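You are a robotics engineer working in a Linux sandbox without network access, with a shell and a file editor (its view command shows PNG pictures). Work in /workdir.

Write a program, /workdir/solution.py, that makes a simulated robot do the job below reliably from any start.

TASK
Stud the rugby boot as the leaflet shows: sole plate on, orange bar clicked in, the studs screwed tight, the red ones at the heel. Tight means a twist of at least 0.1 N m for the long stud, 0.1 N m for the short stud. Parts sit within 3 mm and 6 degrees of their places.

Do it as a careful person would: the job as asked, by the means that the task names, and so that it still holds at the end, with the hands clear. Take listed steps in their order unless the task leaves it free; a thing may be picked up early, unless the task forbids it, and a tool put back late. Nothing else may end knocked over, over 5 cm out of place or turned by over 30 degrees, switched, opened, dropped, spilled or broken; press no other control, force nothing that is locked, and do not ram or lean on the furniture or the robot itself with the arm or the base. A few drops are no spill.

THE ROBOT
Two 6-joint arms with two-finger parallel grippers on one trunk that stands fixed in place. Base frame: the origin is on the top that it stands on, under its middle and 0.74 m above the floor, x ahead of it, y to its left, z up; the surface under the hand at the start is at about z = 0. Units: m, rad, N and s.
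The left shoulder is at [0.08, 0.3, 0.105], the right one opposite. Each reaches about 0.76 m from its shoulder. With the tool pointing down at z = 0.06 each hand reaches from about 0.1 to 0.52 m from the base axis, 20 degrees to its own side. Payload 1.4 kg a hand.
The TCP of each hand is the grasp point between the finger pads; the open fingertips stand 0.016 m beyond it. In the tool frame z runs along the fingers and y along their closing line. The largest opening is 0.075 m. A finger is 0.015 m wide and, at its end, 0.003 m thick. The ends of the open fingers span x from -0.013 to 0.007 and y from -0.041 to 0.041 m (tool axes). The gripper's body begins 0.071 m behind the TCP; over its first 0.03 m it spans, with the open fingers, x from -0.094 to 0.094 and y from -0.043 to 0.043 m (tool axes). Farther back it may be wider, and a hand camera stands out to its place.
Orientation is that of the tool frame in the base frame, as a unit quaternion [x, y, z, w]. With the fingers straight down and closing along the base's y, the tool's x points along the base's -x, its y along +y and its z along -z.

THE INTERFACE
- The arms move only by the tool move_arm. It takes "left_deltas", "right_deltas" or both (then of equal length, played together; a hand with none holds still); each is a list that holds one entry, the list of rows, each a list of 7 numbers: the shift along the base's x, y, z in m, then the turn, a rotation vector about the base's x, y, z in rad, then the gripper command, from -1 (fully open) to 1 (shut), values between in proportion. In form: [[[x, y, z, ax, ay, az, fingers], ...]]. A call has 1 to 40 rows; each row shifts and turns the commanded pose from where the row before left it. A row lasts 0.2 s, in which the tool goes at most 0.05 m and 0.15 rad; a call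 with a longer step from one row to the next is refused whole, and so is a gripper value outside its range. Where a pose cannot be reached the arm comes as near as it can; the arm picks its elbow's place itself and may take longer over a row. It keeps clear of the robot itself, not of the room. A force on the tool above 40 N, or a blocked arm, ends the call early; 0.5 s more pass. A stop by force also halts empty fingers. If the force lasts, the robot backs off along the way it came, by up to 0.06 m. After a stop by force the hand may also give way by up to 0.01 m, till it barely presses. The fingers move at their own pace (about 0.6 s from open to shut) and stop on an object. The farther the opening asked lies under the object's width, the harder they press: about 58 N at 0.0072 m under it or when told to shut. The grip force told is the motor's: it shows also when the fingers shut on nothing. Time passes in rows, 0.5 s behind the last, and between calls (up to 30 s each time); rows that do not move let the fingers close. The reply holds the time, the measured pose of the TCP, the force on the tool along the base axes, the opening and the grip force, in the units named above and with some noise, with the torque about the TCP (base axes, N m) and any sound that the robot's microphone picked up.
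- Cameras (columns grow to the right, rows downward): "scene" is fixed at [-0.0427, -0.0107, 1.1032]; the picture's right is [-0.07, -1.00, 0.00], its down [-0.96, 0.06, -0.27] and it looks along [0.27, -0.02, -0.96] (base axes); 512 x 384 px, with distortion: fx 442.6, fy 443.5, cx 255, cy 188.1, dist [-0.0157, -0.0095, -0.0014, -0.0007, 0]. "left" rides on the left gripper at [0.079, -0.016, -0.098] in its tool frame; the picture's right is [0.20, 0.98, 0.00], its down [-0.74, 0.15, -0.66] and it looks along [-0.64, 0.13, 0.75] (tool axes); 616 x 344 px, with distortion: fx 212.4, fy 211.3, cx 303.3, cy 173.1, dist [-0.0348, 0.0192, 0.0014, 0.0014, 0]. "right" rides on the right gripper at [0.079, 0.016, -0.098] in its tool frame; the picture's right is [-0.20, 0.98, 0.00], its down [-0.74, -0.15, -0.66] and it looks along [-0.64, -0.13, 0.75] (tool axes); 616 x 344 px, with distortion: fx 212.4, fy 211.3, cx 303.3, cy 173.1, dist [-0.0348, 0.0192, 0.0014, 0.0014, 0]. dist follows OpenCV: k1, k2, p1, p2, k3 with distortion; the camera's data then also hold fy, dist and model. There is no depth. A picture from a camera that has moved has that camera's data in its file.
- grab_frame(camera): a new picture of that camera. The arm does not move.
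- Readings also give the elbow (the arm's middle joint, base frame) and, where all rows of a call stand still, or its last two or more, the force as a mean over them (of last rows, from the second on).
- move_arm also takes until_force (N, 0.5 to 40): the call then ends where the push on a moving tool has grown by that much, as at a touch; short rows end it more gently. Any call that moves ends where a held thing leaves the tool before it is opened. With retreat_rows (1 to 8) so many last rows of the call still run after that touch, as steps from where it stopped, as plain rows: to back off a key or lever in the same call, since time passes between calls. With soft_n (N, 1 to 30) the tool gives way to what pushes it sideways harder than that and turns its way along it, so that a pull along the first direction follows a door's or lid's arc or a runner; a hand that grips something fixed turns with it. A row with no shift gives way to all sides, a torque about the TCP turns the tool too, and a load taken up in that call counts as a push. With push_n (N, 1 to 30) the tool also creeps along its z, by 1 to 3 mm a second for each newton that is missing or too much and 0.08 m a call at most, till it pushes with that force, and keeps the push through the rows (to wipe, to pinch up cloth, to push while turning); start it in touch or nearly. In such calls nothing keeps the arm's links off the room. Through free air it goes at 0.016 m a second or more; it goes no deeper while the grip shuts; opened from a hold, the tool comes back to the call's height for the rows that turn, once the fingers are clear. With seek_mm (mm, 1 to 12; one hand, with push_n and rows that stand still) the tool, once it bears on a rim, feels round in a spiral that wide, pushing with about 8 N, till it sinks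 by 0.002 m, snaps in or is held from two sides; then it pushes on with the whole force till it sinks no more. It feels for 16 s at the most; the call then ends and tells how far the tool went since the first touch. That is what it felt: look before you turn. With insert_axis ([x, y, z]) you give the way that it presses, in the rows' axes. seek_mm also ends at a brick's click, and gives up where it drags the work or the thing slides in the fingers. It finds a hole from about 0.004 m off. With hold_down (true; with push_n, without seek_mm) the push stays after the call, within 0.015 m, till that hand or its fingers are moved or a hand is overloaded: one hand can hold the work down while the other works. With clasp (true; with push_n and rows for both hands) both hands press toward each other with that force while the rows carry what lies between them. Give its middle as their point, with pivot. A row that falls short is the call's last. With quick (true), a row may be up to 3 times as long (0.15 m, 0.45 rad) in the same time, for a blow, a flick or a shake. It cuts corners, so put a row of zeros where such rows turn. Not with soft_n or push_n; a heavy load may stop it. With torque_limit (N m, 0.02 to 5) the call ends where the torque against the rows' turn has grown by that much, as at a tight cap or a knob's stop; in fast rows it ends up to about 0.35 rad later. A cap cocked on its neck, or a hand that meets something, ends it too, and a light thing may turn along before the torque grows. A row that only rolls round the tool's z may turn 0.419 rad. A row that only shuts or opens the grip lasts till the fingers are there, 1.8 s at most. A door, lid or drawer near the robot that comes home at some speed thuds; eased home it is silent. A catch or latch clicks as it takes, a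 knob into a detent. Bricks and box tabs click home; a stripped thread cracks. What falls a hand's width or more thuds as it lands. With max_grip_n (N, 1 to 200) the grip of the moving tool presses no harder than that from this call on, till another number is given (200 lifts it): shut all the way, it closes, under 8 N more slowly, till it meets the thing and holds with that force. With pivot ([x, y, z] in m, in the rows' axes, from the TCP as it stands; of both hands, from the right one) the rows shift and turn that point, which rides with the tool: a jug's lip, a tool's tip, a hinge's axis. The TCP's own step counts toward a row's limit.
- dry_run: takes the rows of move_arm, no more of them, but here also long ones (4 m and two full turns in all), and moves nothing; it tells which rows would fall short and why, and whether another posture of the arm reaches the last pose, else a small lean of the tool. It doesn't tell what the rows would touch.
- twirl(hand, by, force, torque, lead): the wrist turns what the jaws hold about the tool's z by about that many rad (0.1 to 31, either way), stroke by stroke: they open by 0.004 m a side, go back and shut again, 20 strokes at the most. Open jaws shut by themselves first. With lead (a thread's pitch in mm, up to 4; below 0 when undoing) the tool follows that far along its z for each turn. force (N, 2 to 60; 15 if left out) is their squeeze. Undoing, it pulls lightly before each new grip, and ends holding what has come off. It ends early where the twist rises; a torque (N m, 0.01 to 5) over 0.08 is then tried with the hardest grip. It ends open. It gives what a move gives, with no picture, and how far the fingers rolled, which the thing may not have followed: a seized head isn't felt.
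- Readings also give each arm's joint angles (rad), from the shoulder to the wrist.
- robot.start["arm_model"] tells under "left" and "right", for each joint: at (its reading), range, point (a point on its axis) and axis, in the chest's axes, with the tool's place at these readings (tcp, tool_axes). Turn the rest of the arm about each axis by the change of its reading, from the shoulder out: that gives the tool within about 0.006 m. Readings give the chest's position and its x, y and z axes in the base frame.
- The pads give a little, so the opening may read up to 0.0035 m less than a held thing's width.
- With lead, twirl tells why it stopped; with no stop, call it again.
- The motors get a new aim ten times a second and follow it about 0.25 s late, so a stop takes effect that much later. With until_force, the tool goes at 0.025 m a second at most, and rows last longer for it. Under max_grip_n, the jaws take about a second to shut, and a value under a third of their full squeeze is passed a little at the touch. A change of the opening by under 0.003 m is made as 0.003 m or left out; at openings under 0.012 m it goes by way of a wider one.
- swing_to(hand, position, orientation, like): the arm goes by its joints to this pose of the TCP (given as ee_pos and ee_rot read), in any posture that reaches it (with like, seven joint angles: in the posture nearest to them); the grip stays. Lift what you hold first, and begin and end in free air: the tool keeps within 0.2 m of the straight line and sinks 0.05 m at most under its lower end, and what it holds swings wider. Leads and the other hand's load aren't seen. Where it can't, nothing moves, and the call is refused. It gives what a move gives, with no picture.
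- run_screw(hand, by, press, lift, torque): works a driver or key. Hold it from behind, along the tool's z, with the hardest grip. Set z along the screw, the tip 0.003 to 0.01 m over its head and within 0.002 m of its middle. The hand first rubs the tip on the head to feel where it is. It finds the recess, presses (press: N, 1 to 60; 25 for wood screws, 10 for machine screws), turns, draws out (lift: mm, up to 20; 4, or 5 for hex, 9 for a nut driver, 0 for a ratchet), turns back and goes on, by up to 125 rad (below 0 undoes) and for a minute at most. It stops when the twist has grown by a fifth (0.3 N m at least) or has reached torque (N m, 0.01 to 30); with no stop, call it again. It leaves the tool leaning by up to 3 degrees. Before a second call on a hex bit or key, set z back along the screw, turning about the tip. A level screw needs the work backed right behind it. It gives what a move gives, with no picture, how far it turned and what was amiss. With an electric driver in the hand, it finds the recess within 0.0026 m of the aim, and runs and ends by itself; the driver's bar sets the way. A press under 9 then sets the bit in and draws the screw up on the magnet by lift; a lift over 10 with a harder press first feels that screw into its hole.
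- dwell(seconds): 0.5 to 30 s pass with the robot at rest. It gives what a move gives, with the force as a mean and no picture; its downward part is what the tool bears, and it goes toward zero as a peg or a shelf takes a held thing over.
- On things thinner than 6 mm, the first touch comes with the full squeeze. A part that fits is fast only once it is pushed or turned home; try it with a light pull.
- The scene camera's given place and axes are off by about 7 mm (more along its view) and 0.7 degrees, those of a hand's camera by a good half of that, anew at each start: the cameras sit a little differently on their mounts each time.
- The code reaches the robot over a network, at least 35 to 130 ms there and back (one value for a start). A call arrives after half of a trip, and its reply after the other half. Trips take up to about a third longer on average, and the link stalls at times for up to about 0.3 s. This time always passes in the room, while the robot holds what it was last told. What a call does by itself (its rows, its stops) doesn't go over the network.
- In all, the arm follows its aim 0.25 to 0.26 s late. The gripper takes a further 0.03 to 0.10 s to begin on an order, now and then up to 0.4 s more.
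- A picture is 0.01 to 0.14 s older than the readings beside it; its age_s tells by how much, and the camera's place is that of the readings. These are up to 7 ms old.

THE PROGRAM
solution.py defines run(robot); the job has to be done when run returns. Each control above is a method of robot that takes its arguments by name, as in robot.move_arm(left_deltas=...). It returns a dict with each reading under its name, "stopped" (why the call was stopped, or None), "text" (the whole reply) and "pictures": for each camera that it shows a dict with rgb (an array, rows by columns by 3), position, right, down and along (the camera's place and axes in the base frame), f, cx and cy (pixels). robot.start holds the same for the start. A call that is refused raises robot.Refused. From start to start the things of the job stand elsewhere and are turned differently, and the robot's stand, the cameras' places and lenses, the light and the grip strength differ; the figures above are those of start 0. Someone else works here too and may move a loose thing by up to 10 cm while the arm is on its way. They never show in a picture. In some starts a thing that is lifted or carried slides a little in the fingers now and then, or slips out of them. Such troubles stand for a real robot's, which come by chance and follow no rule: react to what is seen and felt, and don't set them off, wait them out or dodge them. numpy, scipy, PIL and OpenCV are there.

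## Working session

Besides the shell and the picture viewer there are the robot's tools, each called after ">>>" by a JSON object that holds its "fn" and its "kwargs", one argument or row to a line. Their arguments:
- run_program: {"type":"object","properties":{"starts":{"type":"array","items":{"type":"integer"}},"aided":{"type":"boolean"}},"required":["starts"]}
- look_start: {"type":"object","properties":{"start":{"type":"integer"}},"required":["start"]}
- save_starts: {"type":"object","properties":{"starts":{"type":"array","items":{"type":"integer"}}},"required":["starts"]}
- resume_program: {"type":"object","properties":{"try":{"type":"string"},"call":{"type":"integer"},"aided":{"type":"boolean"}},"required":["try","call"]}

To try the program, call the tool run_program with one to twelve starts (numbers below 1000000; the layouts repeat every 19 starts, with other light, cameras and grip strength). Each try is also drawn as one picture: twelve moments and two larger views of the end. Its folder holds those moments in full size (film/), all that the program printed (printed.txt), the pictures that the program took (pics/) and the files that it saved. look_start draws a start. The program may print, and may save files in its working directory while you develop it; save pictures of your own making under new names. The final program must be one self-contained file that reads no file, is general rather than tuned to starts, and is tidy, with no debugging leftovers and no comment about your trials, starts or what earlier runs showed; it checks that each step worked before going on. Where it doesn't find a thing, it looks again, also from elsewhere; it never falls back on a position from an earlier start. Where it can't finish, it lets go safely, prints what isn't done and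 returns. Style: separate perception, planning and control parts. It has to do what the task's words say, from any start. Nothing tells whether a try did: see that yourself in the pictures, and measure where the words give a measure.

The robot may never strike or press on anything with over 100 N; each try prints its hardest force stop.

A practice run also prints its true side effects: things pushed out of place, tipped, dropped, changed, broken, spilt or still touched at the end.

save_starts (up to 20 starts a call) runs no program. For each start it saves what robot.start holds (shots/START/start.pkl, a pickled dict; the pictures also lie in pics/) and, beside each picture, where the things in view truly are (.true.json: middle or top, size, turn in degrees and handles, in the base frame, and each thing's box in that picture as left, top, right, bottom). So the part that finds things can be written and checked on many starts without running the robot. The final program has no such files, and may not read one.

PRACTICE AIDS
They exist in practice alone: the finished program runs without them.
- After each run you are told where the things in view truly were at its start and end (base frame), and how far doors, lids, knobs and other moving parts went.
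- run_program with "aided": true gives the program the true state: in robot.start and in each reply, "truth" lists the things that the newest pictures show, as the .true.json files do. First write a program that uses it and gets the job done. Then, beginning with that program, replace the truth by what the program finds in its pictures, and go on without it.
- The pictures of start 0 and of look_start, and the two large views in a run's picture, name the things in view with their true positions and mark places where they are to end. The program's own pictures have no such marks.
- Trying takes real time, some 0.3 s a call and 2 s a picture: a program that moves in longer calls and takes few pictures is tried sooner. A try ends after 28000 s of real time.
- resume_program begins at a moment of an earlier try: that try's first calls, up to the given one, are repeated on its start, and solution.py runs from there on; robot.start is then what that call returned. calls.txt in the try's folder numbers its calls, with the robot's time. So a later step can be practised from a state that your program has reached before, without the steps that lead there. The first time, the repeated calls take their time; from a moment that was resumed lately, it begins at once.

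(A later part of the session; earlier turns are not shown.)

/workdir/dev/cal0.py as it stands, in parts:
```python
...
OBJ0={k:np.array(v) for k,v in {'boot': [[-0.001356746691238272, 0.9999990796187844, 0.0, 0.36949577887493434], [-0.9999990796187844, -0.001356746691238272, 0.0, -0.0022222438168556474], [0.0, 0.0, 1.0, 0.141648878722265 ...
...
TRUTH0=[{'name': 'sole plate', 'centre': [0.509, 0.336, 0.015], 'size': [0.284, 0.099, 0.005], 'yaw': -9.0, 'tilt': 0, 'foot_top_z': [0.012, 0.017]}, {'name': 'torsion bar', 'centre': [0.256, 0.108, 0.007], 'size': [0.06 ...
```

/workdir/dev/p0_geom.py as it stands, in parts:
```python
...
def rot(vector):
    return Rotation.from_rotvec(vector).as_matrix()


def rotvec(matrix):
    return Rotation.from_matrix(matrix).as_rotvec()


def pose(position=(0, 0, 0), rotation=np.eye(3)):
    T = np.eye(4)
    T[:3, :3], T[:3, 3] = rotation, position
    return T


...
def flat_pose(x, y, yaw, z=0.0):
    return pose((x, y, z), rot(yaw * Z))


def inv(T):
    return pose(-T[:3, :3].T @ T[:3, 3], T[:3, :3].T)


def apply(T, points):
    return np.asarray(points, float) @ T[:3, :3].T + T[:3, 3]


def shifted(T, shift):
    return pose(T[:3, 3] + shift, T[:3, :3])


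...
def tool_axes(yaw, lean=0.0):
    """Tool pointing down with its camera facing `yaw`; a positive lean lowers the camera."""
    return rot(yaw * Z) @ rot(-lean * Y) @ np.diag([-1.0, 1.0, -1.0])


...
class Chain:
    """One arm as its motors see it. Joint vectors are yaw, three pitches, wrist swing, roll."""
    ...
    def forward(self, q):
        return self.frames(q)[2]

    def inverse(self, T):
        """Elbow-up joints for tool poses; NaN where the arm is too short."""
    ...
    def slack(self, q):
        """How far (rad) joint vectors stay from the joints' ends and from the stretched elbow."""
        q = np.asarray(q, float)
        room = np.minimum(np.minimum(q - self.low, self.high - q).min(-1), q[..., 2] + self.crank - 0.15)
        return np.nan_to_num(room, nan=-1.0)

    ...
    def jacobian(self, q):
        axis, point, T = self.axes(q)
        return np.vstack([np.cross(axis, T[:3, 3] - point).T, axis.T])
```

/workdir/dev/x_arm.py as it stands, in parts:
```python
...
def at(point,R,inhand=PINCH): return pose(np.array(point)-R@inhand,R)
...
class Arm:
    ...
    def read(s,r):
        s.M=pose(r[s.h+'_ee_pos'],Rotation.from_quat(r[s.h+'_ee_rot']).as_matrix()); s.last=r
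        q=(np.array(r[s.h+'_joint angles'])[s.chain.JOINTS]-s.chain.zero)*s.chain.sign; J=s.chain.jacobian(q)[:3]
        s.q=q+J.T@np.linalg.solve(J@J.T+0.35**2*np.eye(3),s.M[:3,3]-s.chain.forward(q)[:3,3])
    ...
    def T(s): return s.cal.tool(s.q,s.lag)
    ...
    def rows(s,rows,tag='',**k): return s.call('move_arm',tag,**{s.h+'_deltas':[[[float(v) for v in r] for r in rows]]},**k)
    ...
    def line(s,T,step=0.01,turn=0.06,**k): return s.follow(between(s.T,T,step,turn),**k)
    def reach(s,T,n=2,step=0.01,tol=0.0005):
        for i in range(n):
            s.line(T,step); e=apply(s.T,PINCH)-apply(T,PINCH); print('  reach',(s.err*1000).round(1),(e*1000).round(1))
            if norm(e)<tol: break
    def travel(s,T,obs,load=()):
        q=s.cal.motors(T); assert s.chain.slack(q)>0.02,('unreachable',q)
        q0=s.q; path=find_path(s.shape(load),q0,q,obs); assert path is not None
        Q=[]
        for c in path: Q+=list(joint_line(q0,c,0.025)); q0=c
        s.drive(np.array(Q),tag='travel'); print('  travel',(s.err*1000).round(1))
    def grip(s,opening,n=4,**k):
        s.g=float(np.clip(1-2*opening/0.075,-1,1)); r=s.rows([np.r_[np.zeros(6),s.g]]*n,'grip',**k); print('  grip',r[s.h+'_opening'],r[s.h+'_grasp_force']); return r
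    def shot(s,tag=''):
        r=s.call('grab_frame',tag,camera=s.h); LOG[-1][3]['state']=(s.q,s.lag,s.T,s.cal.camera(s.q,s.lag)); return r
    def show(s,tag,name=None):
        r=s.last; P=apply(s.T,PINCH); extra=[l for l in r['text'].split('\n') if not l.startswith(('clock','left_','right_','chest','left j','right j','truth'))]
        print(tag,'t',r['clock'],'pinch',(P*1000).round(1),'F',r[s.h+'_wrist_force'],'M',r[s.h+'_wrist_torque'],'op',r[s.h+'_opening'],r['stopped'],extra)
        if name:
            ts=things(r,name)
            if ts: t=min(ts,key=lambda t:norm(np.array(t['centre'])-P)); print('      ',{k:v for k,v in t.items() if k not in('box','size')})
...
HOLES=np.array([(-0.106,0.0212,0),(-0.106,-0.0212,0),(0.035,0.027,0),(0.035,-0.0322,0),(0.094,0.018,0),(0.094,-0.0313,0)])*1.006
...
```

View /workdir/tmp/a.png

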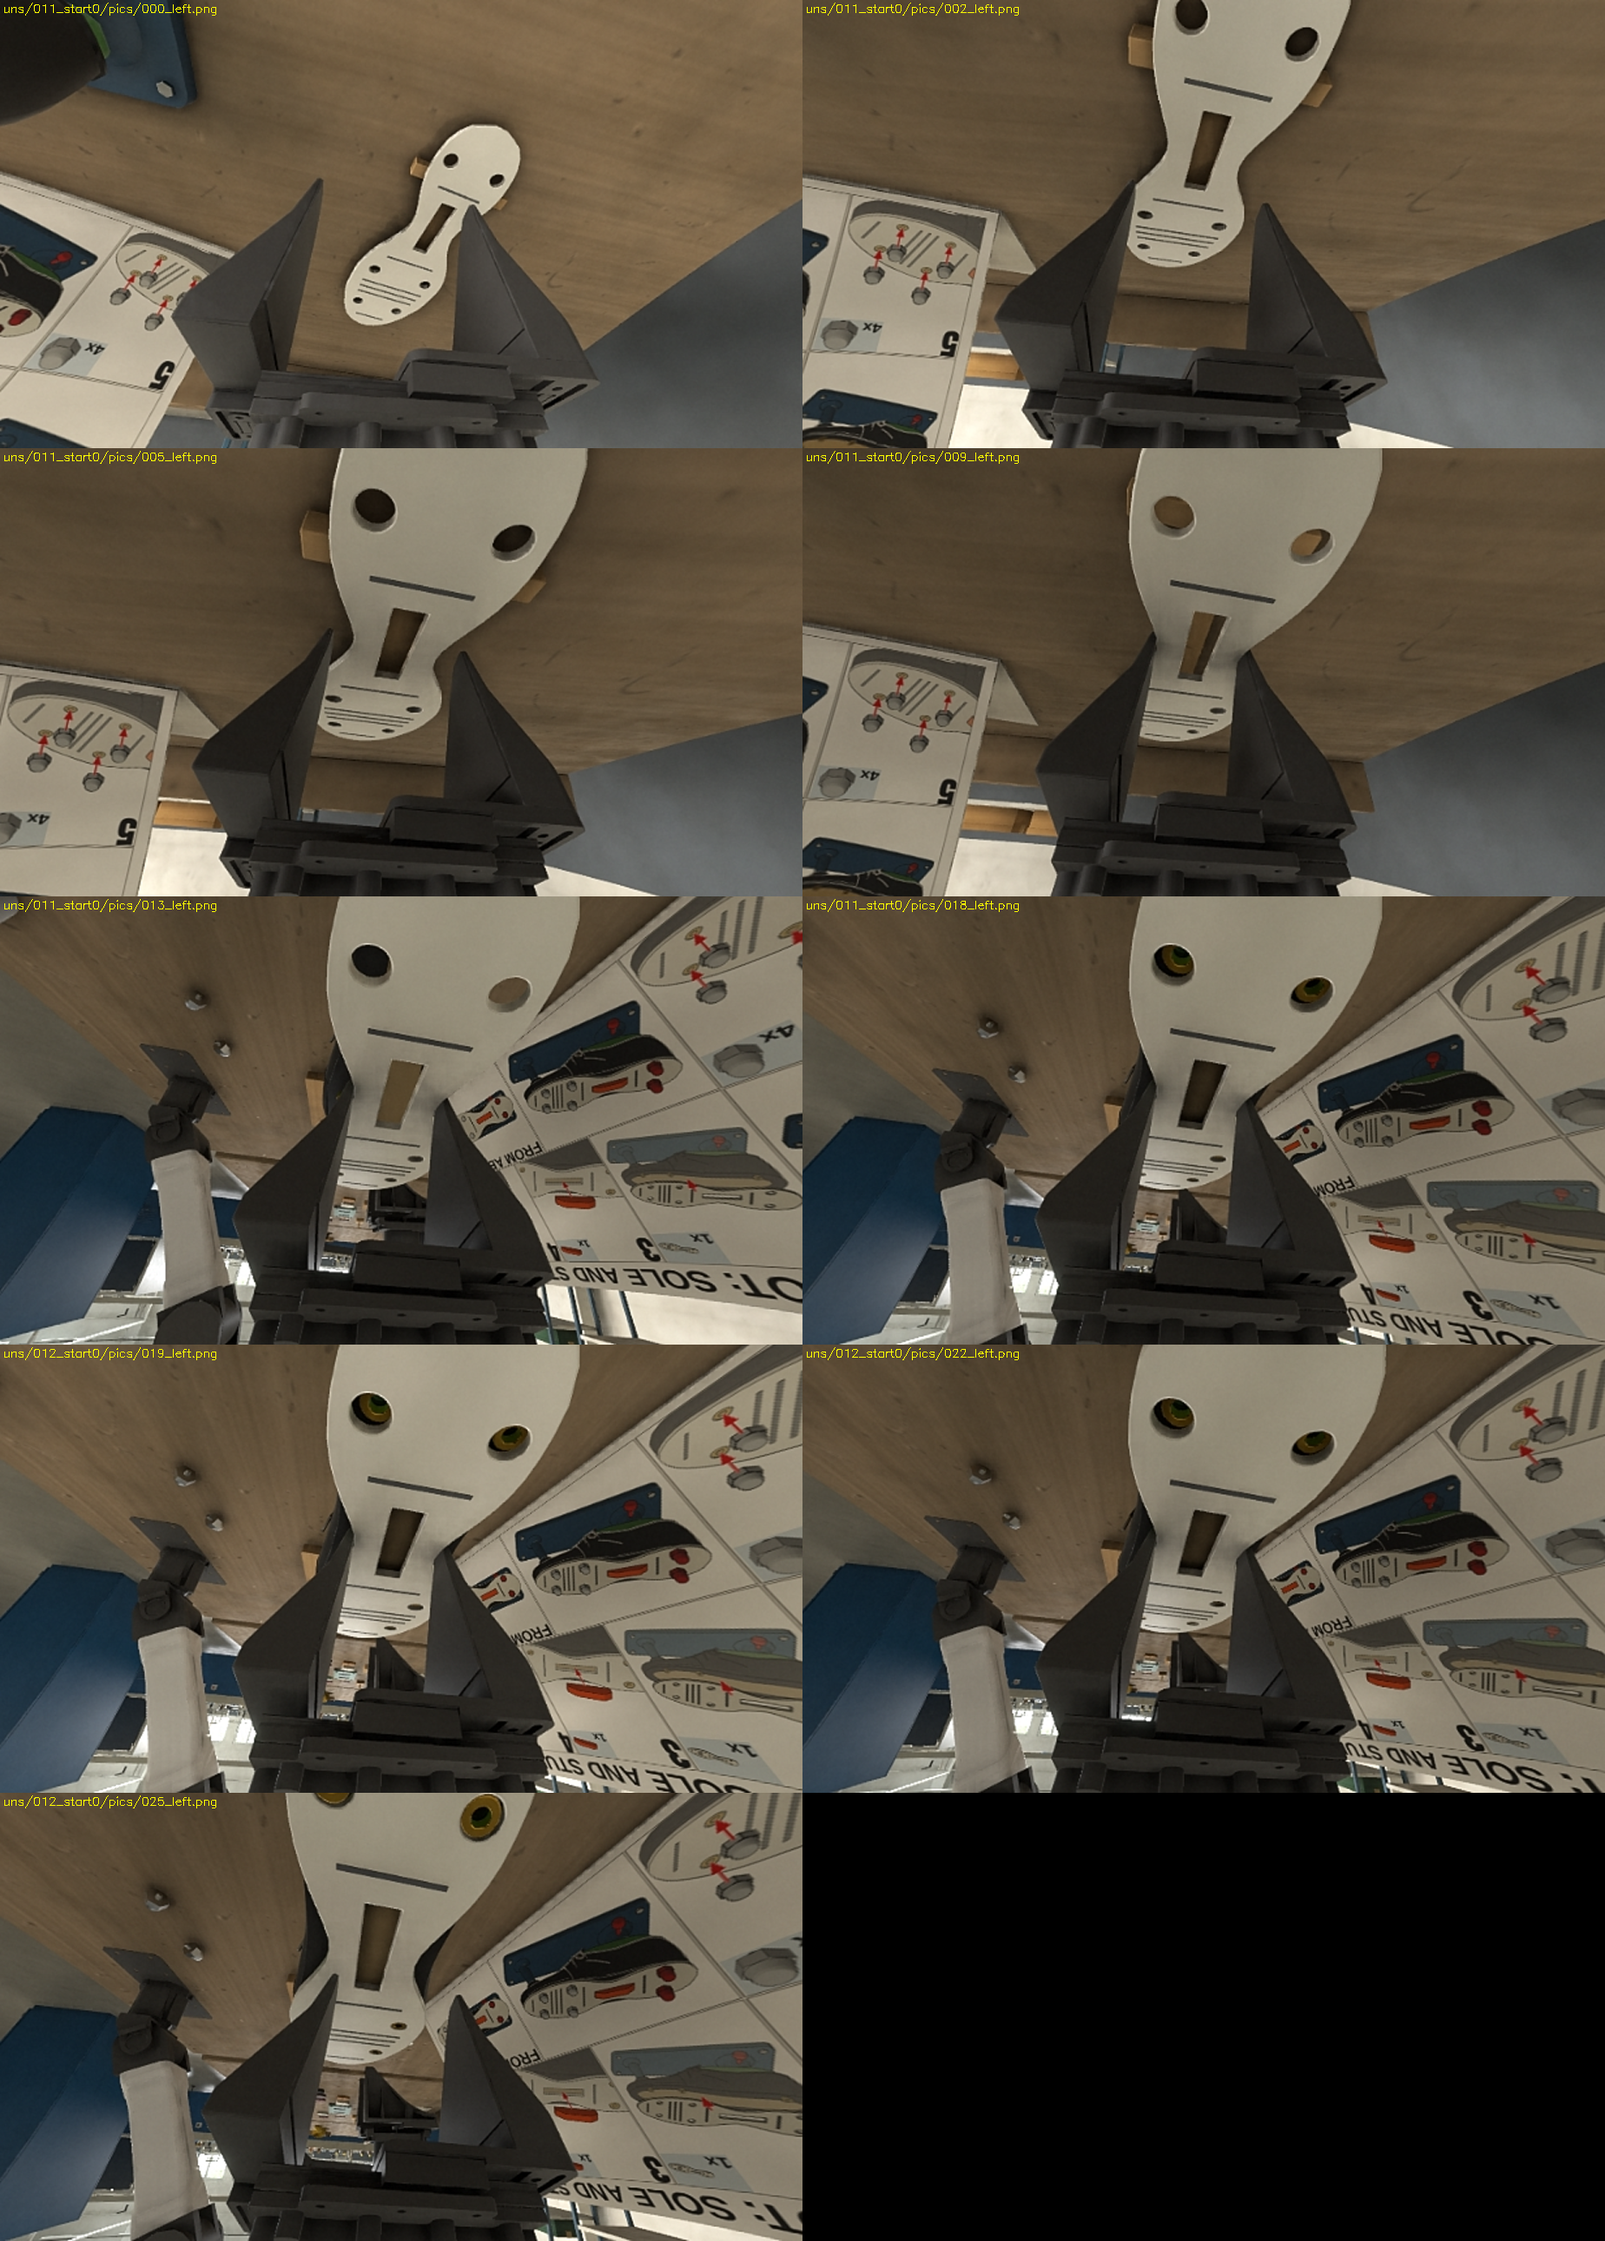

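```bash
cd /workdir; cat runs/012_start0/calls.txt | tail -4; cat > dev/x6.py <<'E'
def work(robot,L,R,obs):
    B=shifted(OBJ0['boot'],0.0014*Z); L.g=1-2*0.04/0.075
    obs=[o for o,t in zip(obs,[0,0,0]+TRUTH0) if not t or t['name']!='sole plate']
    TIP=np.array([-0.002,0,0.016]); lean=0.35
    BAR=flat_pose(0.256,0.108,np.radians(61-180))
    G=at((0,0,0.0085),tool_axes(0,lean),TIP)
    L.line(shifted(L.T,0.02*Z+0.03*Y))
    L.travel(shifted(BAR@G,0.04*Z),obs); L.shot()
    L.reach(BAR@G,3); L.shot(); L.show('at bar','torsion bar')
    L.grip(0); L.show('gripped','torsion bar')
    G=inv(BAR)@L.T; G[1,3]=0; print(G)
    L.reach(shifted(BAR@G,0.05*Z),1);L.shot();L.show('lifted','torsion bar')
    SL=B@pose((-0.0382,-0.001,0))
    L.travel(shifted(SL@G,0.035*Z),obs); L.shot(); L.show('over','torsion bar'); print(SL[:3,3])
    L.reach(shifted(SL@G,0.004*Z),4); L.shot(); L.show('near','torsion bar'); print((L.T@inv(G))[:3])
    L.line(shifted(SL@G,-0.008*Z),0.002,free=False); L.shot(); L.show('down','torsion bar'); print((L.T@inv(G))[:3])
E
./mkx dev/x6.py
```

```text
17 38.6 s grab_frame
18 40.4 s move_arm
19 42.2 s move_arm
20 42.2 s grab_frame
```

>>> {"fn": "resume_program", "kwargs": {
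  "try": "012_start0",
  "call": 19,
  "aided": true
}}

```text
start 0: the program ran to its end; ended at 68 s after 19 calls; force stops 0; side effects: boot plate is still touched; boot bar is still touched; picture: runs/013_start0/film.png
truly, at the start (base frame, m): sole plate middle [0.509, 0.336, 0.015], turned -9.0 degrees; torsion bar middle [0.256, 0.108, 0.007], turned 61.0 degrees; long stud middle [0.43, -0.173, 0.009], turned 2.0 degrees; long stud middle [0.293, -0.332, 0.022], turned -90.0 degrees; short stud middle [0.152, -0.091, 0.009], turned -133.0 degrees; short stud middle [0.154, -0.168, 0.009], turned -71.0 degrees; short stud middle [0.428, -0.287, 0.009], turned 61.0 degrees; short stud middle [0.482, -0.372, 0.009], turned -43.0 degrees; stud holder middle [0.32, -0.28, 0.008], turned -90.0 degrees; sole plate rest middle [0.51, 0.34, 0.006], turned -9.0 degrees; leaflet middle [0.616, -0.069, 0.133], turned -104.0 degrees
truly, at the end (base frame, m): sole plate middle [0.367, 0.0, 0.14], turned -90.0 degrees; torsion bar middle [0.369, 0.037, 0.148], turned 90.0 degrees; long stud middle [0.43, -0.173, 0.009], turned 2.0 degrees; long stud middle [0.293, -0.332, 0.022], turned -90.0 degrees; short stud middle [0.152, -0.091, 0.009], turned -133.0 degrees; short stud middle [0.154, -0.168, 0.009], turned -71.0 degrees; short stud middle [0.428, -0.287, 0.009], turned 61.0 degrees; short stud middle [0.482, -0.372, 0.009], turned -43.0 degrees; stud holder middle [0.32, -0.28, 0.008], turned -90.0 degrees; leaflet middle [0.616, -0.069, 0.133], turned -104.0 degrees; sole plate rest middle [0.51, 0.34, 0.006], turned -9.0 degrees
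  travel [ -2.3 -13.1   4.    9.6  -1.6   2.3]
  reach [ 2.  -1.2 -4.9  2.5 -3.5 -0.5] [ 0.9 -0.9  1.5]
  reach [-0.2  5.2 -5.2  0.6 -0.2 -0.5] [ 1.8  0.  -0. ]
  reach [ 1.3  1.7  6.1 -2.4  3.4 -0.5] [-0.6  1.8 -2. ]
at bar t 52.8 pinch [256.4 111.6  12.2] F [5.4, -2.9, 0.6] M [0.03, 0.09, 0.0] op 0.0402 None []
       {'name': 'torsion bar', 'centre': [0.256, 0.108, 0.007], 'yaw': 61.0, 'tilt': 0, 'foot_top_z': [0.0, 0.014]}
  grip 0.0129 58.1
gripped t 54.4 pinch [256.4 111.7  12.1] F [5.1, -1.1, -0.1] M [-0.03, 0.08, -0.05] op 0.0129 None []
       {'name': 'torsion bar', 'centre': [0.255, 0.109, 0.007], 'yaw': 61.0, 'tilt': 0, 'foot_top_z': [0.0, 0.014]}
[[-0.9416  0.0001  0.3366 -0.0086]
 [-0.0012  1.     -0.0039  0.    ]
 [-0.3366 -0.0041 -0.9416  0.0209]
 [ 0.      0.      0.      1.    ]]
  reach [ 2.   2.5 -2.3  1.7  0.1 -4.8] [-0.  -0.4 -0.1]
lifted t 56.4 pinch [257.6 110.5  62.1] F [-0.5, -1.8, -2.8] M [-0.03, 0.02, 0.07] op 0.0129 None []
       {'name': 'torsion bar', 'centre': [0.256, 0.108, 0.057], 'yaw': 61.0, 'tilt': 0, 'foot_top_z': [0.05, 0.064]}
  travel [-4.2 -7.4 -1.1 -6.   1.3 -7.6]
over t 61.6 pinch [367.5  36.1 193.7] F [-8.2, 5.5, -6.7] M [-0.07, -0.02, -0.11] op 0.0129 None []
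       {'name': 'torsion bar', 'centre': [0.368, 0.033, 0.189], 'yaw': 89.0, 'tilt': 1, 'foot_top_z': [0.182, 0.196]}
[0.3685 0.036  0.143 ]
  reach [-2.1 11.2 -0.7  7.2  1.7  3.7] [-1.3  0.3 -4.3]
  reach [ 1.5  6.1  5.6 -5.5 -1.6  4. ] [ 0.8  0.1 -3.7]
  reach [ 0.1 -3.8 -5.9  1.8 -0.2 -2.9] [2.1 1.6 3. ]
  reach [ 1.4 -3.4  4.2 -3.  -2.3 -1.6] [-0.1  0.4  0.4]
near t 66.1 pinch [368.4  39.8 159.6] F [2.8, -0.9, 3.8] M [0.07, 0.01, -0.04] op 0.0129 None []
       {'name': 'torsion bar', 'centre': [0.369, 0.036, 0.155], 'yaw': 90.0, 'tilt': 0, 'foot_top_z': [0.148, 0.162]}
[[-0.0045  1.     -0.0014  0.3685]
 [-1.     -0.0045  0.0027  0.0364]
 [ 0.0027  0.0014  1.      0.1475]]
down t 68.3 pinch [368.8  40.3 152.7] F [7.1, -4.3, 7.1] M [0.03, 0.14, -0.09] op 0.0129 None []
       {'name': 'torsion bar', 'centre': [0.369, 0.037, 0.148], 'yaw': 90.0, 'tilt': 0, 'foot_top_z': [0.141, 0.155]}
[[-0.001   1.     -0.0069  0.3689]
 [-1.     -0.001   0.0031  0.0369]
 [ 0.0031  0.0069  1.      0.1406]]
```

```bash
cd /workdir; tail -2 runs/013_start0/calls.txt; cat > dev/x7.py <<'E'
def work(robot,L,R,obs):
    L.g=1; L.shot()
    for k in range(14):
        r=L.rows([[0,0,-0.001,0,0,0,1]]*3+[[0]*6+[1]]*2); L.show('push','torsion bar')
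        if r['stopped'] or 'click' in r['text']: break
    print({k:v for k,v in r.items() if not k.startswith(('left','right','truth','text'))})
    L.rows([[0,0,0.001*(k+1),0,0,0,1]]*3+[[0]*6+[1]]*2); L.show('eased','torsion bar')
    L.grip(0.03); L.show('open','torsion bar')
    L.line(shifted(L.T,0.05*Z)); L.shot(); L.show('up','torsion bar')
E
./mkx dev/x7.py
```

```text
37 68.3 s move_arm
38 68.3 s grab_frame
```

>>> {"fn": "resume_program", "kwargs": {
  "try": "013_start0",
  "call": 37,
  "aided": true
}}

```text
start 0: the program ran to its end; ended at 95 s after 19 calls; force stops 0; side effects: none; picture: runs/014_start0/film.png
truly, at the start (base frame, m): sole plate middle [0.509, 0.336, 0.015], turned -9.0 degrees; torsion bar middle [0.256, 0.108, 0.007], turned 61.0 degrees; long stud middle [0.43, -0.173, 0.009], turned 2.0 degrees; long stud middle [0.293, -0.332, 0.022], turned -90.0 degrees; short stud middle [0.152, -0.091, 0.009], turned -133.0 degrees; short stud middle [0.154, -0.168, 0.009], turned -71.0 degrees; short stud middle [0.428, -0.287, 0.009], turned 61.0 degrees; short stud middle [0.482, -0.372, 0.009], turned -43.0 degrees; stud holder middle [0.32, -0.28, 0.008], turned -90.0 degrees; sole plate rest middle [0.51, 0.34, 0.006], turned -9.0 degrees; leaflet middle [0.616, -0.069, 0.133], turned -104.0 degrees
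truly, at the end (base frame, m): sole plate middle [0.367, 0.0, 0.14], turned -90.0 degrees; torsion bar middle [0.369, 0.037, 0.146], turned 91.0 degrees; long stud middle [0.43, -0.173, 0.009], turned 2.0 degrees; long stud middle [0.293, -0.332, 0.022], turned -90.0 degrees; short stud middle [0.152, -0.091, 0.009], turned -133.0 degrees; short stud middle [0.154, -0.168, 0.009], turned -71.0 degrees; short stud middle [0.428, -0.287, 0.009], turned 61.0 degrees; short stud middle [0.482, -0.372, 0.009], turned -43.0 degrees; stud holder middle [0.32, -0.28, 0.008], turned -90.0 degrees; leaflet middle [0.616, -0.069, 0.133], turned -104.0 degrees; sole plate rest middle [0.51, 0.34, 0.006], turned -9.0 degrees
.8, -1.4, 12.2] M [0.07, 0.24, -0.13] op 0.0129 None []
       {'name': 'torsion bar', 'centre': [0.369, 0.037, 0.149], 'yaw': 90.0, 'tilt': 3, 'foot_top_z': [0.14, 0.157]}
push t 80.8 pinch [367.2  39.5 151.9] F [4.4, -1.1, 13.5] M [0.07, 0.26, -0.12] op 0.0129 None []
       {'name': 'torsion bar', 'centre': [0.369, 0.037, 0.149], 'yaw': 90.0, 'tilt': 4, 'foot_top_z': [0.14, 0.157]}
push t 82.4 pinch [367.2  39.5 151.8] F [2.9, -1.3, 15.0] M [0.07, 0.31, -0.08] op 0.0129 None []
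       {'name': 'torsion bar', 'centre': [0.369, 0.037, 0.149], 'yaw': 90.0, 'tilt': 4, 'foot_top_z': [0.14, 0.157]}
push t 84.0 pinch [367.1  39.5 151.5] F [3.2, 0.0, 15.6] M [0.1, 0.26, -0.11] op 0.0129 None []
       {'name': 'torsion bar', 'centre': [0.369, 0.037, 0.149], 'yaw': 90.0, 'tilt': 4, 'foot_top_z': [0.14, 0.158]}
push t 85.5 pinch [367.1  39.5 151.5] F [2.5, -0.6, 15.6] M [0.11, 0.32, -0.13] op 0.0129 None []
       {'name': 'torsion bar', 'centre': [0.369, 0.037, 0.149], 'yaw': 90.0, 'tilt': 5, 'foot_top_z': [0.14, 0.158]}
push t 87.1 pinch [367.   39.5 151.3] F [2.0, 0.3, 17.3] M [0.17, 0.3, -0.09] op 0.0129 None []
       {'name': 'torsion bar', 'centre': [0.369, 0.037, 0.149], 'yaw': 90.0, 'tilt': 5, 'foot_top_z': [0.14, 0.158]}
push t 88.7 pinch [366.9  39.5 151.3] F [0.8, 1.0, 17.2] M [0.19, 0.32, -0.12] op 0.0129 None []
       {'name': 'torsion bar', 'centre': [0.369, 0.037, 0.149], 'yaw': 90.0, 'tilt': 6, 'foot_top_z': [0.14, 0.158]}
push t 90.2 pinch [366.8  39.4 151.3] F [-0.2, 1.5, 18.6] M [0.17, 0.37, -0.14] op 0.0129 None []
       {'name': 'torsion bar', 'centre': [0.369, 0.037, 0.149], 'yaw': 90.0, 'tilt': 6, 'foot_top_z': [0.14, 0.158]}
{'stopped': None, 'clock': 90.2, 'chest position': [-0.0, -0.0, 0.1048], 'chest axes': [[1.0, 0.0, 0.0002], [0.0, 1.0, 0.0], [-0.0002, 0.0, 1.0]], 'pictures': {}}
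eased t 91.8 pinch [366.9  40.1 154.4] F [-6.2, 5.8, -6.2] M [-0.07, -0.03, -0.04] op 0.0129 None []
       {'name': 'torsion bar', 'centre': [0.368, 0.037, 0.15], 'yaw': 90.0, 'tilt': 2, 'foot_top_z': [0.142, 0.158]}
  grip 0.03 0.0
open t 93.3 pinch [366.6  40.4 154.5] F [-5.9, 3.9, -4.4] M [-0.06, -0.03, -0.05] op 0.03 None []
       {'name': 'torsion bar', 'centre': [0.369, 0.037, 0.146], 'yaw': 91.0, 'tilt': 0, 'foot_top_z': [0.139, 0.153]}
up t 95.1 pinch [366.4  38.8 203.2] F [-8.1, 6.8, -7.1] M [-0.07, -0.03, -0.05] op 0.03 None []
       {'name': 'torsion bar', 'centre': [0.369, 0.037, 0.146], 'yaw': 91.0, 'tilt': 0, 'foot_top_z': [0.139, 0.153]}
```

```bash
cd /workdir; cat > tmp/v6.py <<'E'
exec(open('/workdir/tmp/common.py').read())
np.set_printoptions(precision=2,suppress=True,linewidth=190,formatter={'float':lambda x:'%7.2f'%x})
L=pickle.load(open(f'runs/014_start0/log.pkl','rb')); st=pickle.load(open('shots/0/start.pkl','rb')); h='left'; ch=Chain(st['arm_model'][h],np.array([0,0,0.105]))
J=lambda r:(np.array(r[h+'_joint angles'])[ch.JOINTS]-ch.zero)*ch.sign
cmd=shifted(ch.forward(J(L[0][3])),-0.003*Z)
for n,tag,k,r in L:
    if n=='move_arm':
        for row in k[h+'_deltas'][0]: cmd=pose(cmd[:3,3]+row[:3],rot(row[3:6])@cmd[:3,:3])
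        q=J(r);e=ch.inverse(cmd)-q; w=np.r_[r[h+'_wrist_force'],r[h+'_wrist_torque']];Jm=ch.jacobian(q)
        print('e',e*1000,'tau',-Jm.T@w,'K e->w',-np.linalg.solve(Jm.T,e*[80,80,80,10,10,10]),w[:3])
print(q)
E
python tmp/v6.py
```

```text
e [   0.00   -1.03   25.87  -19.84   -0.00   -2.00] tau [  -0.91    2.37    3.18    1.72   -0.28    0.40] K e->w [  11.36   -8.18   12.51    2.59    3.13   -0.44] [   6.50   -2.10    7.40]
e [   0.00    5.28   27.79  -21.07   -2.00   -2.00] tau [  -0.56    2.74    3.69    1.99   -0.13    0.35] K e->w [  10.15   -7.29   12.76    2.41    2.86   -0.39] [   6.60   -3.50    8.60]
e [   0.00   10.79   31.38  -21.17   -2.00   -2.00] tau [  -0.86    3.01    3.83    1.93   -0.22    0.35] K e->w [   9.88   -7.06   13.79    2.40    2.84   -0.39] [   6.80   -2.70    9.30]
e [   0.00   15.49   32.67  -24.16   -2.00   -3.00] tau [  -0.35    3.43    3.79    1.55   -0.03    0.30] K e->w [   8.94   -6.36   13.97    2.26    2.65   -0.36] [   4.90   -2.60   10.30]
e [   0.00   19.38   38.65  -28.04   -2.00   -3.00] tau [  -0.69    3.81    4.09    1.58   -0.12    0.26] K e->w [  10.15   -7.19   16.34    2.59    3.04   -0.42] [   5.30   -2.00   11.30]
e [   2.00   25.46   41.35  -30.81   -2.00   -3.00] tau [  -0.49    3.68    3.81    1.35   -0.05    0.24] K e->w [   9.09   -6.92   17.05    2.56    2.86   -0.40] [   4.40   -1.80   10.90]
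e [   2.00   32.72   42.78  -30.49   -2.00   -5.00] tau [  -0.43    4.23    4.09    1.27   -0.02    0.25] K e->w [   7.39   -5.71   17.01    2.26    2.49   -0.33] [   3.80   -1.40   12.20]
e [   2.00   38.15   44.93  -33.08   -2.00   -5.00] tau [  -0.69    4.69    4.53    1.40   -0.11    0.27] K e->w [   6.60   -5.08   17.55    2.16    2.35   -0.32] [   4.40   -1.10   13.50]
e [   2.00   43.76   48.83  -35.58   -2.00   -5.00] tau [  -0.28    5.29    4.77    1.21    0.11    0.16] K e->w [   6.42   -4.90   18.82    2.20    2.39   -0.32] [   2.90   -1.30   15.00]
e [   2.00   49.53   49.47  -37.00   -2.00   -7.00] tau [  -0.72    5.57    4.88    1.14   -0.13    0.22] K e->w [   4.92   -3.83   18.66    1.94    2.06   -0.26] [   3.20    0.00   15.60]
e [   2.00   55.47   52.88  -39.35   -2.00   -7.00] tau [  -0.34    5.53    4.83    1.07    0.06    0.19] K e->w [   4.45   -3.44   19.71    1.93    2.03   -0.26] [   2.50   -0.60   15.60]
e [   2.00   63.57   52.05  -37.61   -2.00   -7.00] tau [  -0.52    6.21    5.18    0.94   -0.06    0.16] K e->w [   1.75   -1.45   18.72    1.40    1.38   -0.17] [   2.00    0.30   17.30]
e [   2.00   69.82   54.99  -40.81   -2.00   -7.00] tau [  -0.40    6.22    4.88    0.61   -0.01    0.13] K e->w [   1.05   -0.87   19.61    1.34    1.30   -0.17] [   0.80    1.00   17.20]
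e [   2.00   74.23   60.71  -45.94   -2.00   -9.00] tau [  -0.27    6.80    5.09    0.42    0.09    0.09] K e->w [   1.85   -1.45   21.83    1.63    1.62   -0.20] [  -0.20    1.50   18.60]
e [   0.00   22.88  -16.39   14.51   -2.00   -7.00] tau [  -0.14   -1.79   -3.29   -2.24   -0.08   -0.25] K e->w [ -13.53    9.56   -9.71   -2.86   -3.54    0.57] [  -6.20    5.80   -6.20]
e [   0.00   22.88  -15.39   12.51   -2.00   -7.00] tau [   0.38   -1.19   -2.51   -1.82    0.14   -0.22] K e->w [ -13.09    9.27   -9.20   -2.75   -3.41    0.55] [  -5.90    3.90   -4.40]
e [   5.01   35.03  -34.13   30.58   -1.74  -14.87] tau [   0.05   -1.50   -3.16   -2.78   -0.01   -0.33] K e->w [ -33.74   22.46  -34.13   -7.13   -8.99    1.42] [  -8.10    6.80   -7.10]
[  -0.68    0.46    0.88    1.52   -0.24   -0.88]
```

```bash
cd /workdir; tail -2 runs/014_start0/calls.txt; python - <<'E'
s=open('dev/x_arm.py').read()
s=s.replace("    def grip(s,","""    KP=np.array([80,80,80,10,10,10.])
    def push(s,F,point,base,n=3,rest=2):
        J=s.chain.jacobian(s.q); tau=J.T@np.r_[F,np.cross(s.T[:3,:3]@point,F)]
        a=s.chain.forward(s.q+s.lead); aim=base+tau/s.KP; b=s.chain.forward(aim); assert s.chain.slack(aim)>0,aim
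        r=s.rows([np.r_[(b[:3,3]-a[:3,3])/n,rotvec(b[:3,:3]@a[:3,:3].T)/n,s.g]]*n+[np.r_[np.zeros(6),s.g]]*rest); s.lead=aim-s.q; return r
    def grip(s,""")
open('dev/x_arm.py','w').write(s)
E
cat > dev/x8.py <<'E'
def work(robot,L,R,obs):
    B=shifted(OBJ0['boot'],0.0014*Z); L.g=1
    TIP=np.array([0.004,0,0.016]); G=at((0,0,0.010),tool_axes(0.5,0.45),TIP); SL=B@pose((-0.0382,-0.001,0))
    L.reach(shifted(SL@G,0.02*Z),1); L.reach(shifted(SL@G,0.004*Z),3); L.shot(); L.show('near','torsion bar')
    L.line(shifted(SL@G,-0.001*Z),free=False); base=L.q+L.lead; print(L.lead)
    for f in range(2,40,2):
        r=L.push(-f*Z,TIP,base); L.show('push %d'%f,'torsion bar')
        if r['stopped'] or 'click' in r['text']: break
    print({k:v for k,v in r.items() if not k.startswith(('left','right','truth','text'))})
    L.push(0*Z,TIP,base); L.line(shifted(L.T,0.05*Z)); L.shot(); L.show('up','torsion bar')
E
./mkx dev/x8.py
```

```text
55 95.1 s move_arm
56 95.2 s grab_frame
```

>>> {"fn": "resume_program", "kwargs": {
  "try": "014_start0",
  "call": 55,
  "aided": true
}}

```text
start 0: the program crashed; ended at 131 s after 26 calls; force stops 0; side effects: boot bar is still touched; picture: runs/015_start0/film.png
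truly, at the start (base frame, m): sole plate middle [0.509, 0.336, 0.015], turned -9.0 degrees; torsion bar middle [0.256, 0.108, 0.007], turned 61.0 degrees; long stud middle [0.43, -0.173, 0.009], turned 2.0 degrees; long stud middle [0.293, -0.332, 0.022], turned -90.0 degrees; short stud middle [0.152, -0.091, 0.009], turned -133.0 degrees; short stud middle [0.154, -0.168, 0.009], turned -71.0 degrees; short stud middle [0.428, -0.287, 0.009], turned 61.0 degrees; short stud middle [0.482, -0.372, 0.009], turned -43.0 degrees; stud holder middle [0.32, -0.28, 0.008], turned -90.0 degrees; sole plate rest middle [0.51, 0.34, 0.006], turned -9.0 degrees; leaflet middle [0.616, -0.069, 0.133], turned -104.0 degrees
truly, at the end (base frame, m): sole plate middle [0.367, 0.0, 0.14], turned -90.0 degrees; torsion bar middle [0.369, 0.037, 0.145], turned 90.0 degrees; long stud middle [0.43, -0.173, 0.009], turned 2.0 degrees; long stud middle [0.293, -0.332, 0.022], turned -90.0 degrees; short stud middle [0.152, -0.091, 0.009], turned -133.0 degrees; short stud middle [0.154, -0.168, 0.009], turned -71.0 degrees; short stud middle [0.428, -0.287, 0.009], turned 61.0 degrees; short stud middle [0.482, -0.372, 0.009], turned -43.0 degrees; stud holder middle [0.32, -0.28, 0.008], turned -90.0 degrees; leaflet middle [0.616, -0.069, 0.133], turned -104.0 degrees; sole plate rest middle [0.51, 0.34, 0.006], turned -9.0 degrees
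ush 32 t 126.6 pinch [364.4  35.5 150.6] F [-4.0, 0.4, 28.9] M [-0.08, -0.01, 0.02] op 0.0 None []
       {'name': 'torsion bar', 'centre': [0.369, 0.037, 0.145], 'yaw': 90.0, 'tilt': 0, 'foot_top_z': [0.138, 0.152]}
push 34 t 128.2 pinch [364.4  35.5 150.4] F [0.6, -1.9, 32.0] M [0.01, 0.11, 0.03] op 0.0 None []
       {'name': 'torsion bar', 'centre': [0.369, 0.037, 0.145], 'yaw': 90.0, 'tilt': 0, 'foot_top_z': [0.138, 0.152]}
push 36 t 129.8 pinch [364.2  35.6 149.7] F [-1.3, -0.4, 33.2] M [-0.01, 0.06, 0.03] op 0.0 None []
       {'name': 'torsion bar', 'centre': [0.369, 0.037, 0.145], 'yaw': 90.0, 'tilt': 0, 'foot_top_z': [0.138, 0.152]}
push 38 t 131.4 pinch [364.1  35.5 149.6] F [-0.9, -0.4, 35.1] M [0.01, 0.05, 0.05] op 0.0 None []
       {'name': 'torsion bar', 'centre': [0.369, 0.037, 0.145], 'yaw': 90.0, 'tilt': 0, 'foot_top_z': [0.138, 0.152]}
{'stopped': None, 'clock': 131.4, 'chest position': [-0.0, -0.0, 0.1048], 'chest axes': [[1.0, 0.0, 0.0004], [0.0, 1.0, 0.0], [-0.0004, 0.0, 1.0]], 'pictures': {}}
Traceback (most recent call last):
  File "solution.py", line 441, in run
    try: work(robot,Arm(robot,'left'),Arm(robot,'right'),room(robot.start,flat_pose(0.37,0,-np.pi/2)))
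         ~~~~^^^^^^^^^^^^^^^^^^^^^^^^^^^^^^^^^^^^^^^^^^^^^^^^^^^^^^^^^^^^^^^^^^^^^^^^^^^^^^^^^^^^^^^^^
  File "solution.py", line 452, in work
    L.push(0*Z,TIP,base); L.line(shifted(L.T,0.05*Z)); L.shot(); L.show('up','torsion bar')
    ~~~~~~^^^^^^^^^^^^^^
  File "solution.py", line 418, in push
    r=s.rows([np.r_[(b[:3,3]-a[:3,3])/n,rotvec(b[:3,:3]@a[:3,:3].T)/n,s.g]]*n+[np.r_[np.zeros(6),s.g]]*rest); s.lead=aim-s.q; return r
  File "solution.py", line 384, in rows
    def rows(s,rows,tag='',**k): return s.call('move_arm',tag,**{s.h+'_deltas':[[[float(v) for v in r] for r in rows]]},**k)
                                        ~~~~~~^^^^^^^^^^^^^^^^^^^^^^^^^^^^^^^^^^^^^^^^^^^^^^^^^^^^^^^^^^^^^^^^^^^^^^^^^^^^^^
  File "solution.py", line 381, in call
    r=getattr(s.r,name)(**k); LOG.append((name,tag,k,r))
Refused: row 1 steps farther than a row can; nothing moved
```

```bash
cd /workdir; cut -c1-150 runs/015_start0/printed.txt | head -50;  cut -c1-150 runs/014_start0/printed.txt | head -8; tail -22 runs/015_start0/calls.txt | head -12
```

```text
  reach [  5.7  40.1 -29.4  30.4  -5.5 -10.9] [ 2.   0.8 -8.3]
  reach [-0.9  2.2 -6.2  5.6  1.2  5.6] [-0.3 -0.2  0.7]
  reach [ 2.2 -4.3  6.  -9.5  0.   1.6] [-0.5 -1.8  0.3]
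  reach [-3.9 -3.8  4.3 -4.   0.5  1.9] [-1.1 -1.1  0.5]
near t 100.6 pinch [368.7  32.5 165.5] F [-4.7, 2.2, -3.5] M [0.02, -0.08, 0.1] op 0.0 None []
       {'name': 'torsion bar', 'centre': [0.369, 0.037, 0.146], 'yaw': 91.0, 'tilt': 0, 'foot_top_z': [0.139, 0.153]}
[ 0.0048  0.0135  0.0253 -0.0223 -0.0075 -0.0104]
push 2 t 103.2 pinch [368.8  33.1 163.1] F [0.7, -0.6, 5.7] M [0.06, 0.03, 0.08] op 0.0 None []
       {'name': 'torsion bar', 'centre': [0.369, 0.037, 0.146], 'yaw': 90.0, 'tilt': 0, 'foot_top_z': [0.139, 0.153]}
push 4 t 104.7 pinch [368.7  33.  162.7] F [3.9, -3.4, 11.6] M [0.15, 0.14, 0.09] op 0.0 None []
       {'name': 'torsion bar', 'centre': [0.369, 0.037, 0.146], 'yaw': 90.0, 'tilt': 0, 'foot_top_z': [0.139, 0.153]}
push 6 t 106.3 pinch [368.5  33.1 162.1] F [1.9, -2.3, 10.9] M [0.12, 0.14, 0.08] op 0.0 None []
       {'name': 'torsion bar', 'centre': [0.369, 0.037, 0.146], 'yaw': 90.0, 'tilt': 0, 'foot_top_z': [0.139, 0.153]}
push 8 t 107.8 pinch [368.4  33.4 161.7] F [0.3, -1.0, 10.6] M [0.04, 0.11, 0.04] op 0.0 None []
       {'name': 'torsion bar', 'centre': [0.369, 0.037, 0.146], 'yaw': 90.0, 'tilt': 0, 'foot_top_z': [0.139, 0.153]}
push 10 t 109.4 pinch [368.2  33.5 161.1] F [0.1, -0.3, 11.6] M [0.04, 0.06, 0.07] op 0.0 None []
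       {'name': 'torsion bar', 'centre': [0.369, 0.037, 0.146], 'yaw': 90.0, 'tilt': 0, 'foot_top_z': [0.139, 0.153]}
push 12 t 111.0 pinch [367.9  33.7 159.9] F [2.0, -2.9, 16.9] M [0.06, 0.11, 0.05] op 0.0 None ['heard: snap']
       {'name': 'torsion bar', 'centre': [0.369, 0.037, 0.145], 'yaw': 90.0, 'tilt': 0, 'foot_top_z': [0.138, 0.152]}
push 14 t 112.5 pinch [367.3  34.  159.4] F [0.8, -1.8, 17.6] M [0.07, 0.07, 0.05] op 0.0 None []
       {'name': 'torsion bar', 'centre': [0.369, 0.037, 0.145], 'yaw': 90.0, 'tilt': 0, 'foot_top_z': [0.138, 0.152]}
push 16 t 114.1 pinch [366.8  34.3 159. ] F [1.5, -1.5, 19.6] M [0.08, 0.14, 0.08] op 0.0 None []
       {'name': 'torsion bar', 'centre': [0.369, 0.037, 0.145], 'yaw': 90.0, 'tilt': 0, 'foot_top_z': [0.138, 0.152]}
push 18 t 115.7 pinch [365.9  34.8 158.2] F [-1.3, -0.3, 20.0] M [0.05, 0.12, 0.08] op 0.0 None []
       {'name': 'torsion bar', 'centre': [0.369, 0.037, 0.145], 'yaw': 90.0, 'tilt': 0, 'foot_top_z': [0.138, 0.152]}
push 20 t 117.2 pinch [365.6  35.1 157.3] F [-1.9, -0.2, 19.0] M [-0.01, 0.07, 0.07] op 0.0 None []
       {'name': 'torsion bar', 'centre': [0.369, 0.037, 0.145], 'yaw': 90.0, 'tilt': 0, 'foot_top_z': [0.138, 0.152]}
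push 22 t 118.8 pinch [364.9  35.5 156. ] F [-0.8, -0.3, 22.4] M [0.05, 0.11, 0.02] op 0.0 None []
       {'name': 'torsion bar', 'centre': [0.369, 0.037, 0.145], 'yaw': 90.0, 'tilt': 0, 'foot_top_z': [0.138, 0.152]}
push 24 t 120.4 pinch [365.   35.4 152.6] F [-0.3, -0.6, 21.9] M [0.01, 0.06, 0.03] op 0.0 None []
       {'name': 'torsion bar', 'centre': [0.369, 0.037, 0.145], 'yaw': 90.0, 'tilt': 0, 'foot_top_z': [0.138, 0.152]}
push 26 t 121.9 pinch [365.1  35.2 151.5] F [-4.1, 2.2, 21.6] M [-0.1, -0.01, 0.02] op 0.0 None []
       {'name': 'torsion bar', 'centre': [0.369, 0.037, 0.145], 'yaw': 90.0, 'tilt': 0, 'foot_top_z': [0.138, 0.152]}
push 28 t 123.5 pinch [364.8  35.4 151.3] F [-2.0, -0.4, 25.1] M [0.04, 0.02, 0.01] op 0.0 None []
       {'name': 'torsion bar', 'centre': [0.369, 0.037, 0.145], 'yaw': 90.0, 'tilt': 0, 'foot_top_z': [0.138, 0.152]}
push 30 t 125.0 pinch [364.4  34.9 151.1] F [-0.6, -0.1, 27.6] M [-0.01, 0.09, 0.0] op 0.0 None []
       {'name': 'torsion bar', 'centre': [0.369, 0.037, 0.145], 'yaw': 90.0, 'tilt': 0, 'foot_top_z': [0.138, 0.152]}
push 32 t 126.6 pinch [364.4  35.5 150.6] F [-4.0, 0.4, 28.9] M [-0.08, -0.01, 0.02] op 0.0 None []
       {'name': 'torsion bar', 'centre': [0.369, 0.037, 0.145], 'yaw': 90.0, 'tilt': 0, 'foot_top_z': [0.138, 0.152]}
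push 34 t 128.2 pinch [364.4  35.5 150.4] F [0.6, -1.9, 32.0] M [0.01, 0.11, 0.03] op 0.0 None []
       {'name': 'torsion bar', 'centre': [0.369, 0.037, 0.145], 'yaw': 90.0, 'tilt': 0, 'foot_top_z': [0.138, 0.152]}
push 36 t 129.8 pinch [364.2  35.6 149.7] F [-1.3, -0.4, 33.2] M [-0.01, 0.06, 0.03] op 0.0 None []
       {'name': 'torsion bar', 'centre': [0.369, 0.037, 0.145], 'yaw': 90.0, 'tilt': 0, 'foot_top_z': [0.138, 0.152]}
push 38 t 131.4 pinch [364.1  35.5 149.6] F [-0.9, -0.4, 35.1] M [0.01, 0.05, 0.05] op 0.0 None []
       {'name': 'torsion bar', 'centre': [0.369, 0.037, 0.145], 'yaw': 90.0, 'tilt': 0, 'foot_top_z': [0.138, 0.152]}
{'stopped': None, 'clock': 131.4, 'chest position': [-0.0, -0.0, 0.1048], 'chest axes': [[1.0, 0.0, 0.0004], [0.0, 1.0, 0.0], [-0.0004, 0.0, 1.0]], 'p
Traceback (most recent call last):
push t 69.9 pinch [367.7  39.4 152.9] F [6.5, -2.1, 7.4] M [0.01, 0.12, -0.14] op 0.0129 None []
       {'name': 'torsion bar', 'centre': [0.369, 0.037, 0.148], 'yaw': 90.0, 'tilt': 1, 'foot_top_z': [0.141, 0.156]}
push t 71.5 pinch [367.7  39.6 152.8] F [6.6, -3.5, 8.6] M [0.04, 0.13, -0.08] op 0.0129 None []
       {'name': 'torsion bar', 'centre': [0.369, 0.037, 0.148], 'yaw': 90.0, 'tilt': 1, 'foot_top_z': [0.141, 0.156]}
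push t 73.0 pinch [367.9  39.4 152.7] F [6.8, -2.7, 9.3] M [0.03, 0.17, -0.08] op 0.0129 None []
       {'name': 'torsion bar', 'centre': [0.369, 0.037, 0.148], 'yaw': 90.0, 'tilt': 2, 'foot_top_z': [0.141, 0.156]}
push t 74.6 pinch [367.6  39.6 152.3] F [4.9, -2.6, 10.3] M [0.08, 0.2, -0.12] op 0.0129 None []
       {'name': 'torsion bar', 'centre': [0.369, 0.037, 0.148], 'yaw': 90.0, 'tilt': 2, 'foot_top_z': [0.14, 0.156]}
59 100.6 s move_arm
60 100.6 s grab_frame
61 101.6 s move_arm
62 103.2 s move_arm
63 104.7 s move_arm
64 106.3 s move_arm
65 107.8 s move_arm
66 109.4 s move_arm
67 111.0 s move_arm
68 112.5 s move_arm
69 114.1 s move_arm
70 115.7 s move_arm
```

```bash
cd /workdir; cat > dev/x9.py <<'E'
def work(robot,L,R,obs):
    obs=[o for o,t in zip(obs,[0,0,0]+TRUTH0) if not t or t['name'] not in('sole plate','torsion bar')]
    L.g=1; J=L.chain.jacobian(L.q); L.lead=(J.T@np.r_[0,0,-14,0,0,0])/L.KP
    L.line(shifted(L.T,0.04*Z)); L.travel(pose((0.3,0.4,0.2),tool_axes(0,0.3)),obs)
    S=np.array([0.293,-0.332,0.015]); B=shifted(OBJ0['boot'],0.0014*Z); H=apply(B,HOLES[1])
    A=tool_axes(0.0,0.6)
    R.g=0.0
    R.travel(at(S+0.05*Z,A),obs)
    R.reach(at(S+0.012*Z,A)); R.shot(); R.show('at stud','long stud')
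    R.grip(0); R.show('gripped','long stud')
    inhand=apply(inv(R.T),S); inhand[1]=0; print('inhand',inhand)
    R.reach(at(S+0.06*Z,A),1);R.show('lifted','long stud')
    A=tool_axes(0.95,0.6)
    R.travel(at(H+0.04*Z,A,inhand),obs); R.shot(); R.show('over','long stud'); print('hole',H,apply(R.T,inhand))
    R.reach(at(H+0.010*Z,A,inhand),4); R.shot(); R.show('near','long stud'); print(apply(R.T,inhand))
    R.line(at(H-0.001*Z,A,inhand),0.002,free=False); R.shot(); R.show('down','long stud'); print(apply(R.T,inhand))
E
./mkx dev/x9.py
```

```text
(no output)
```

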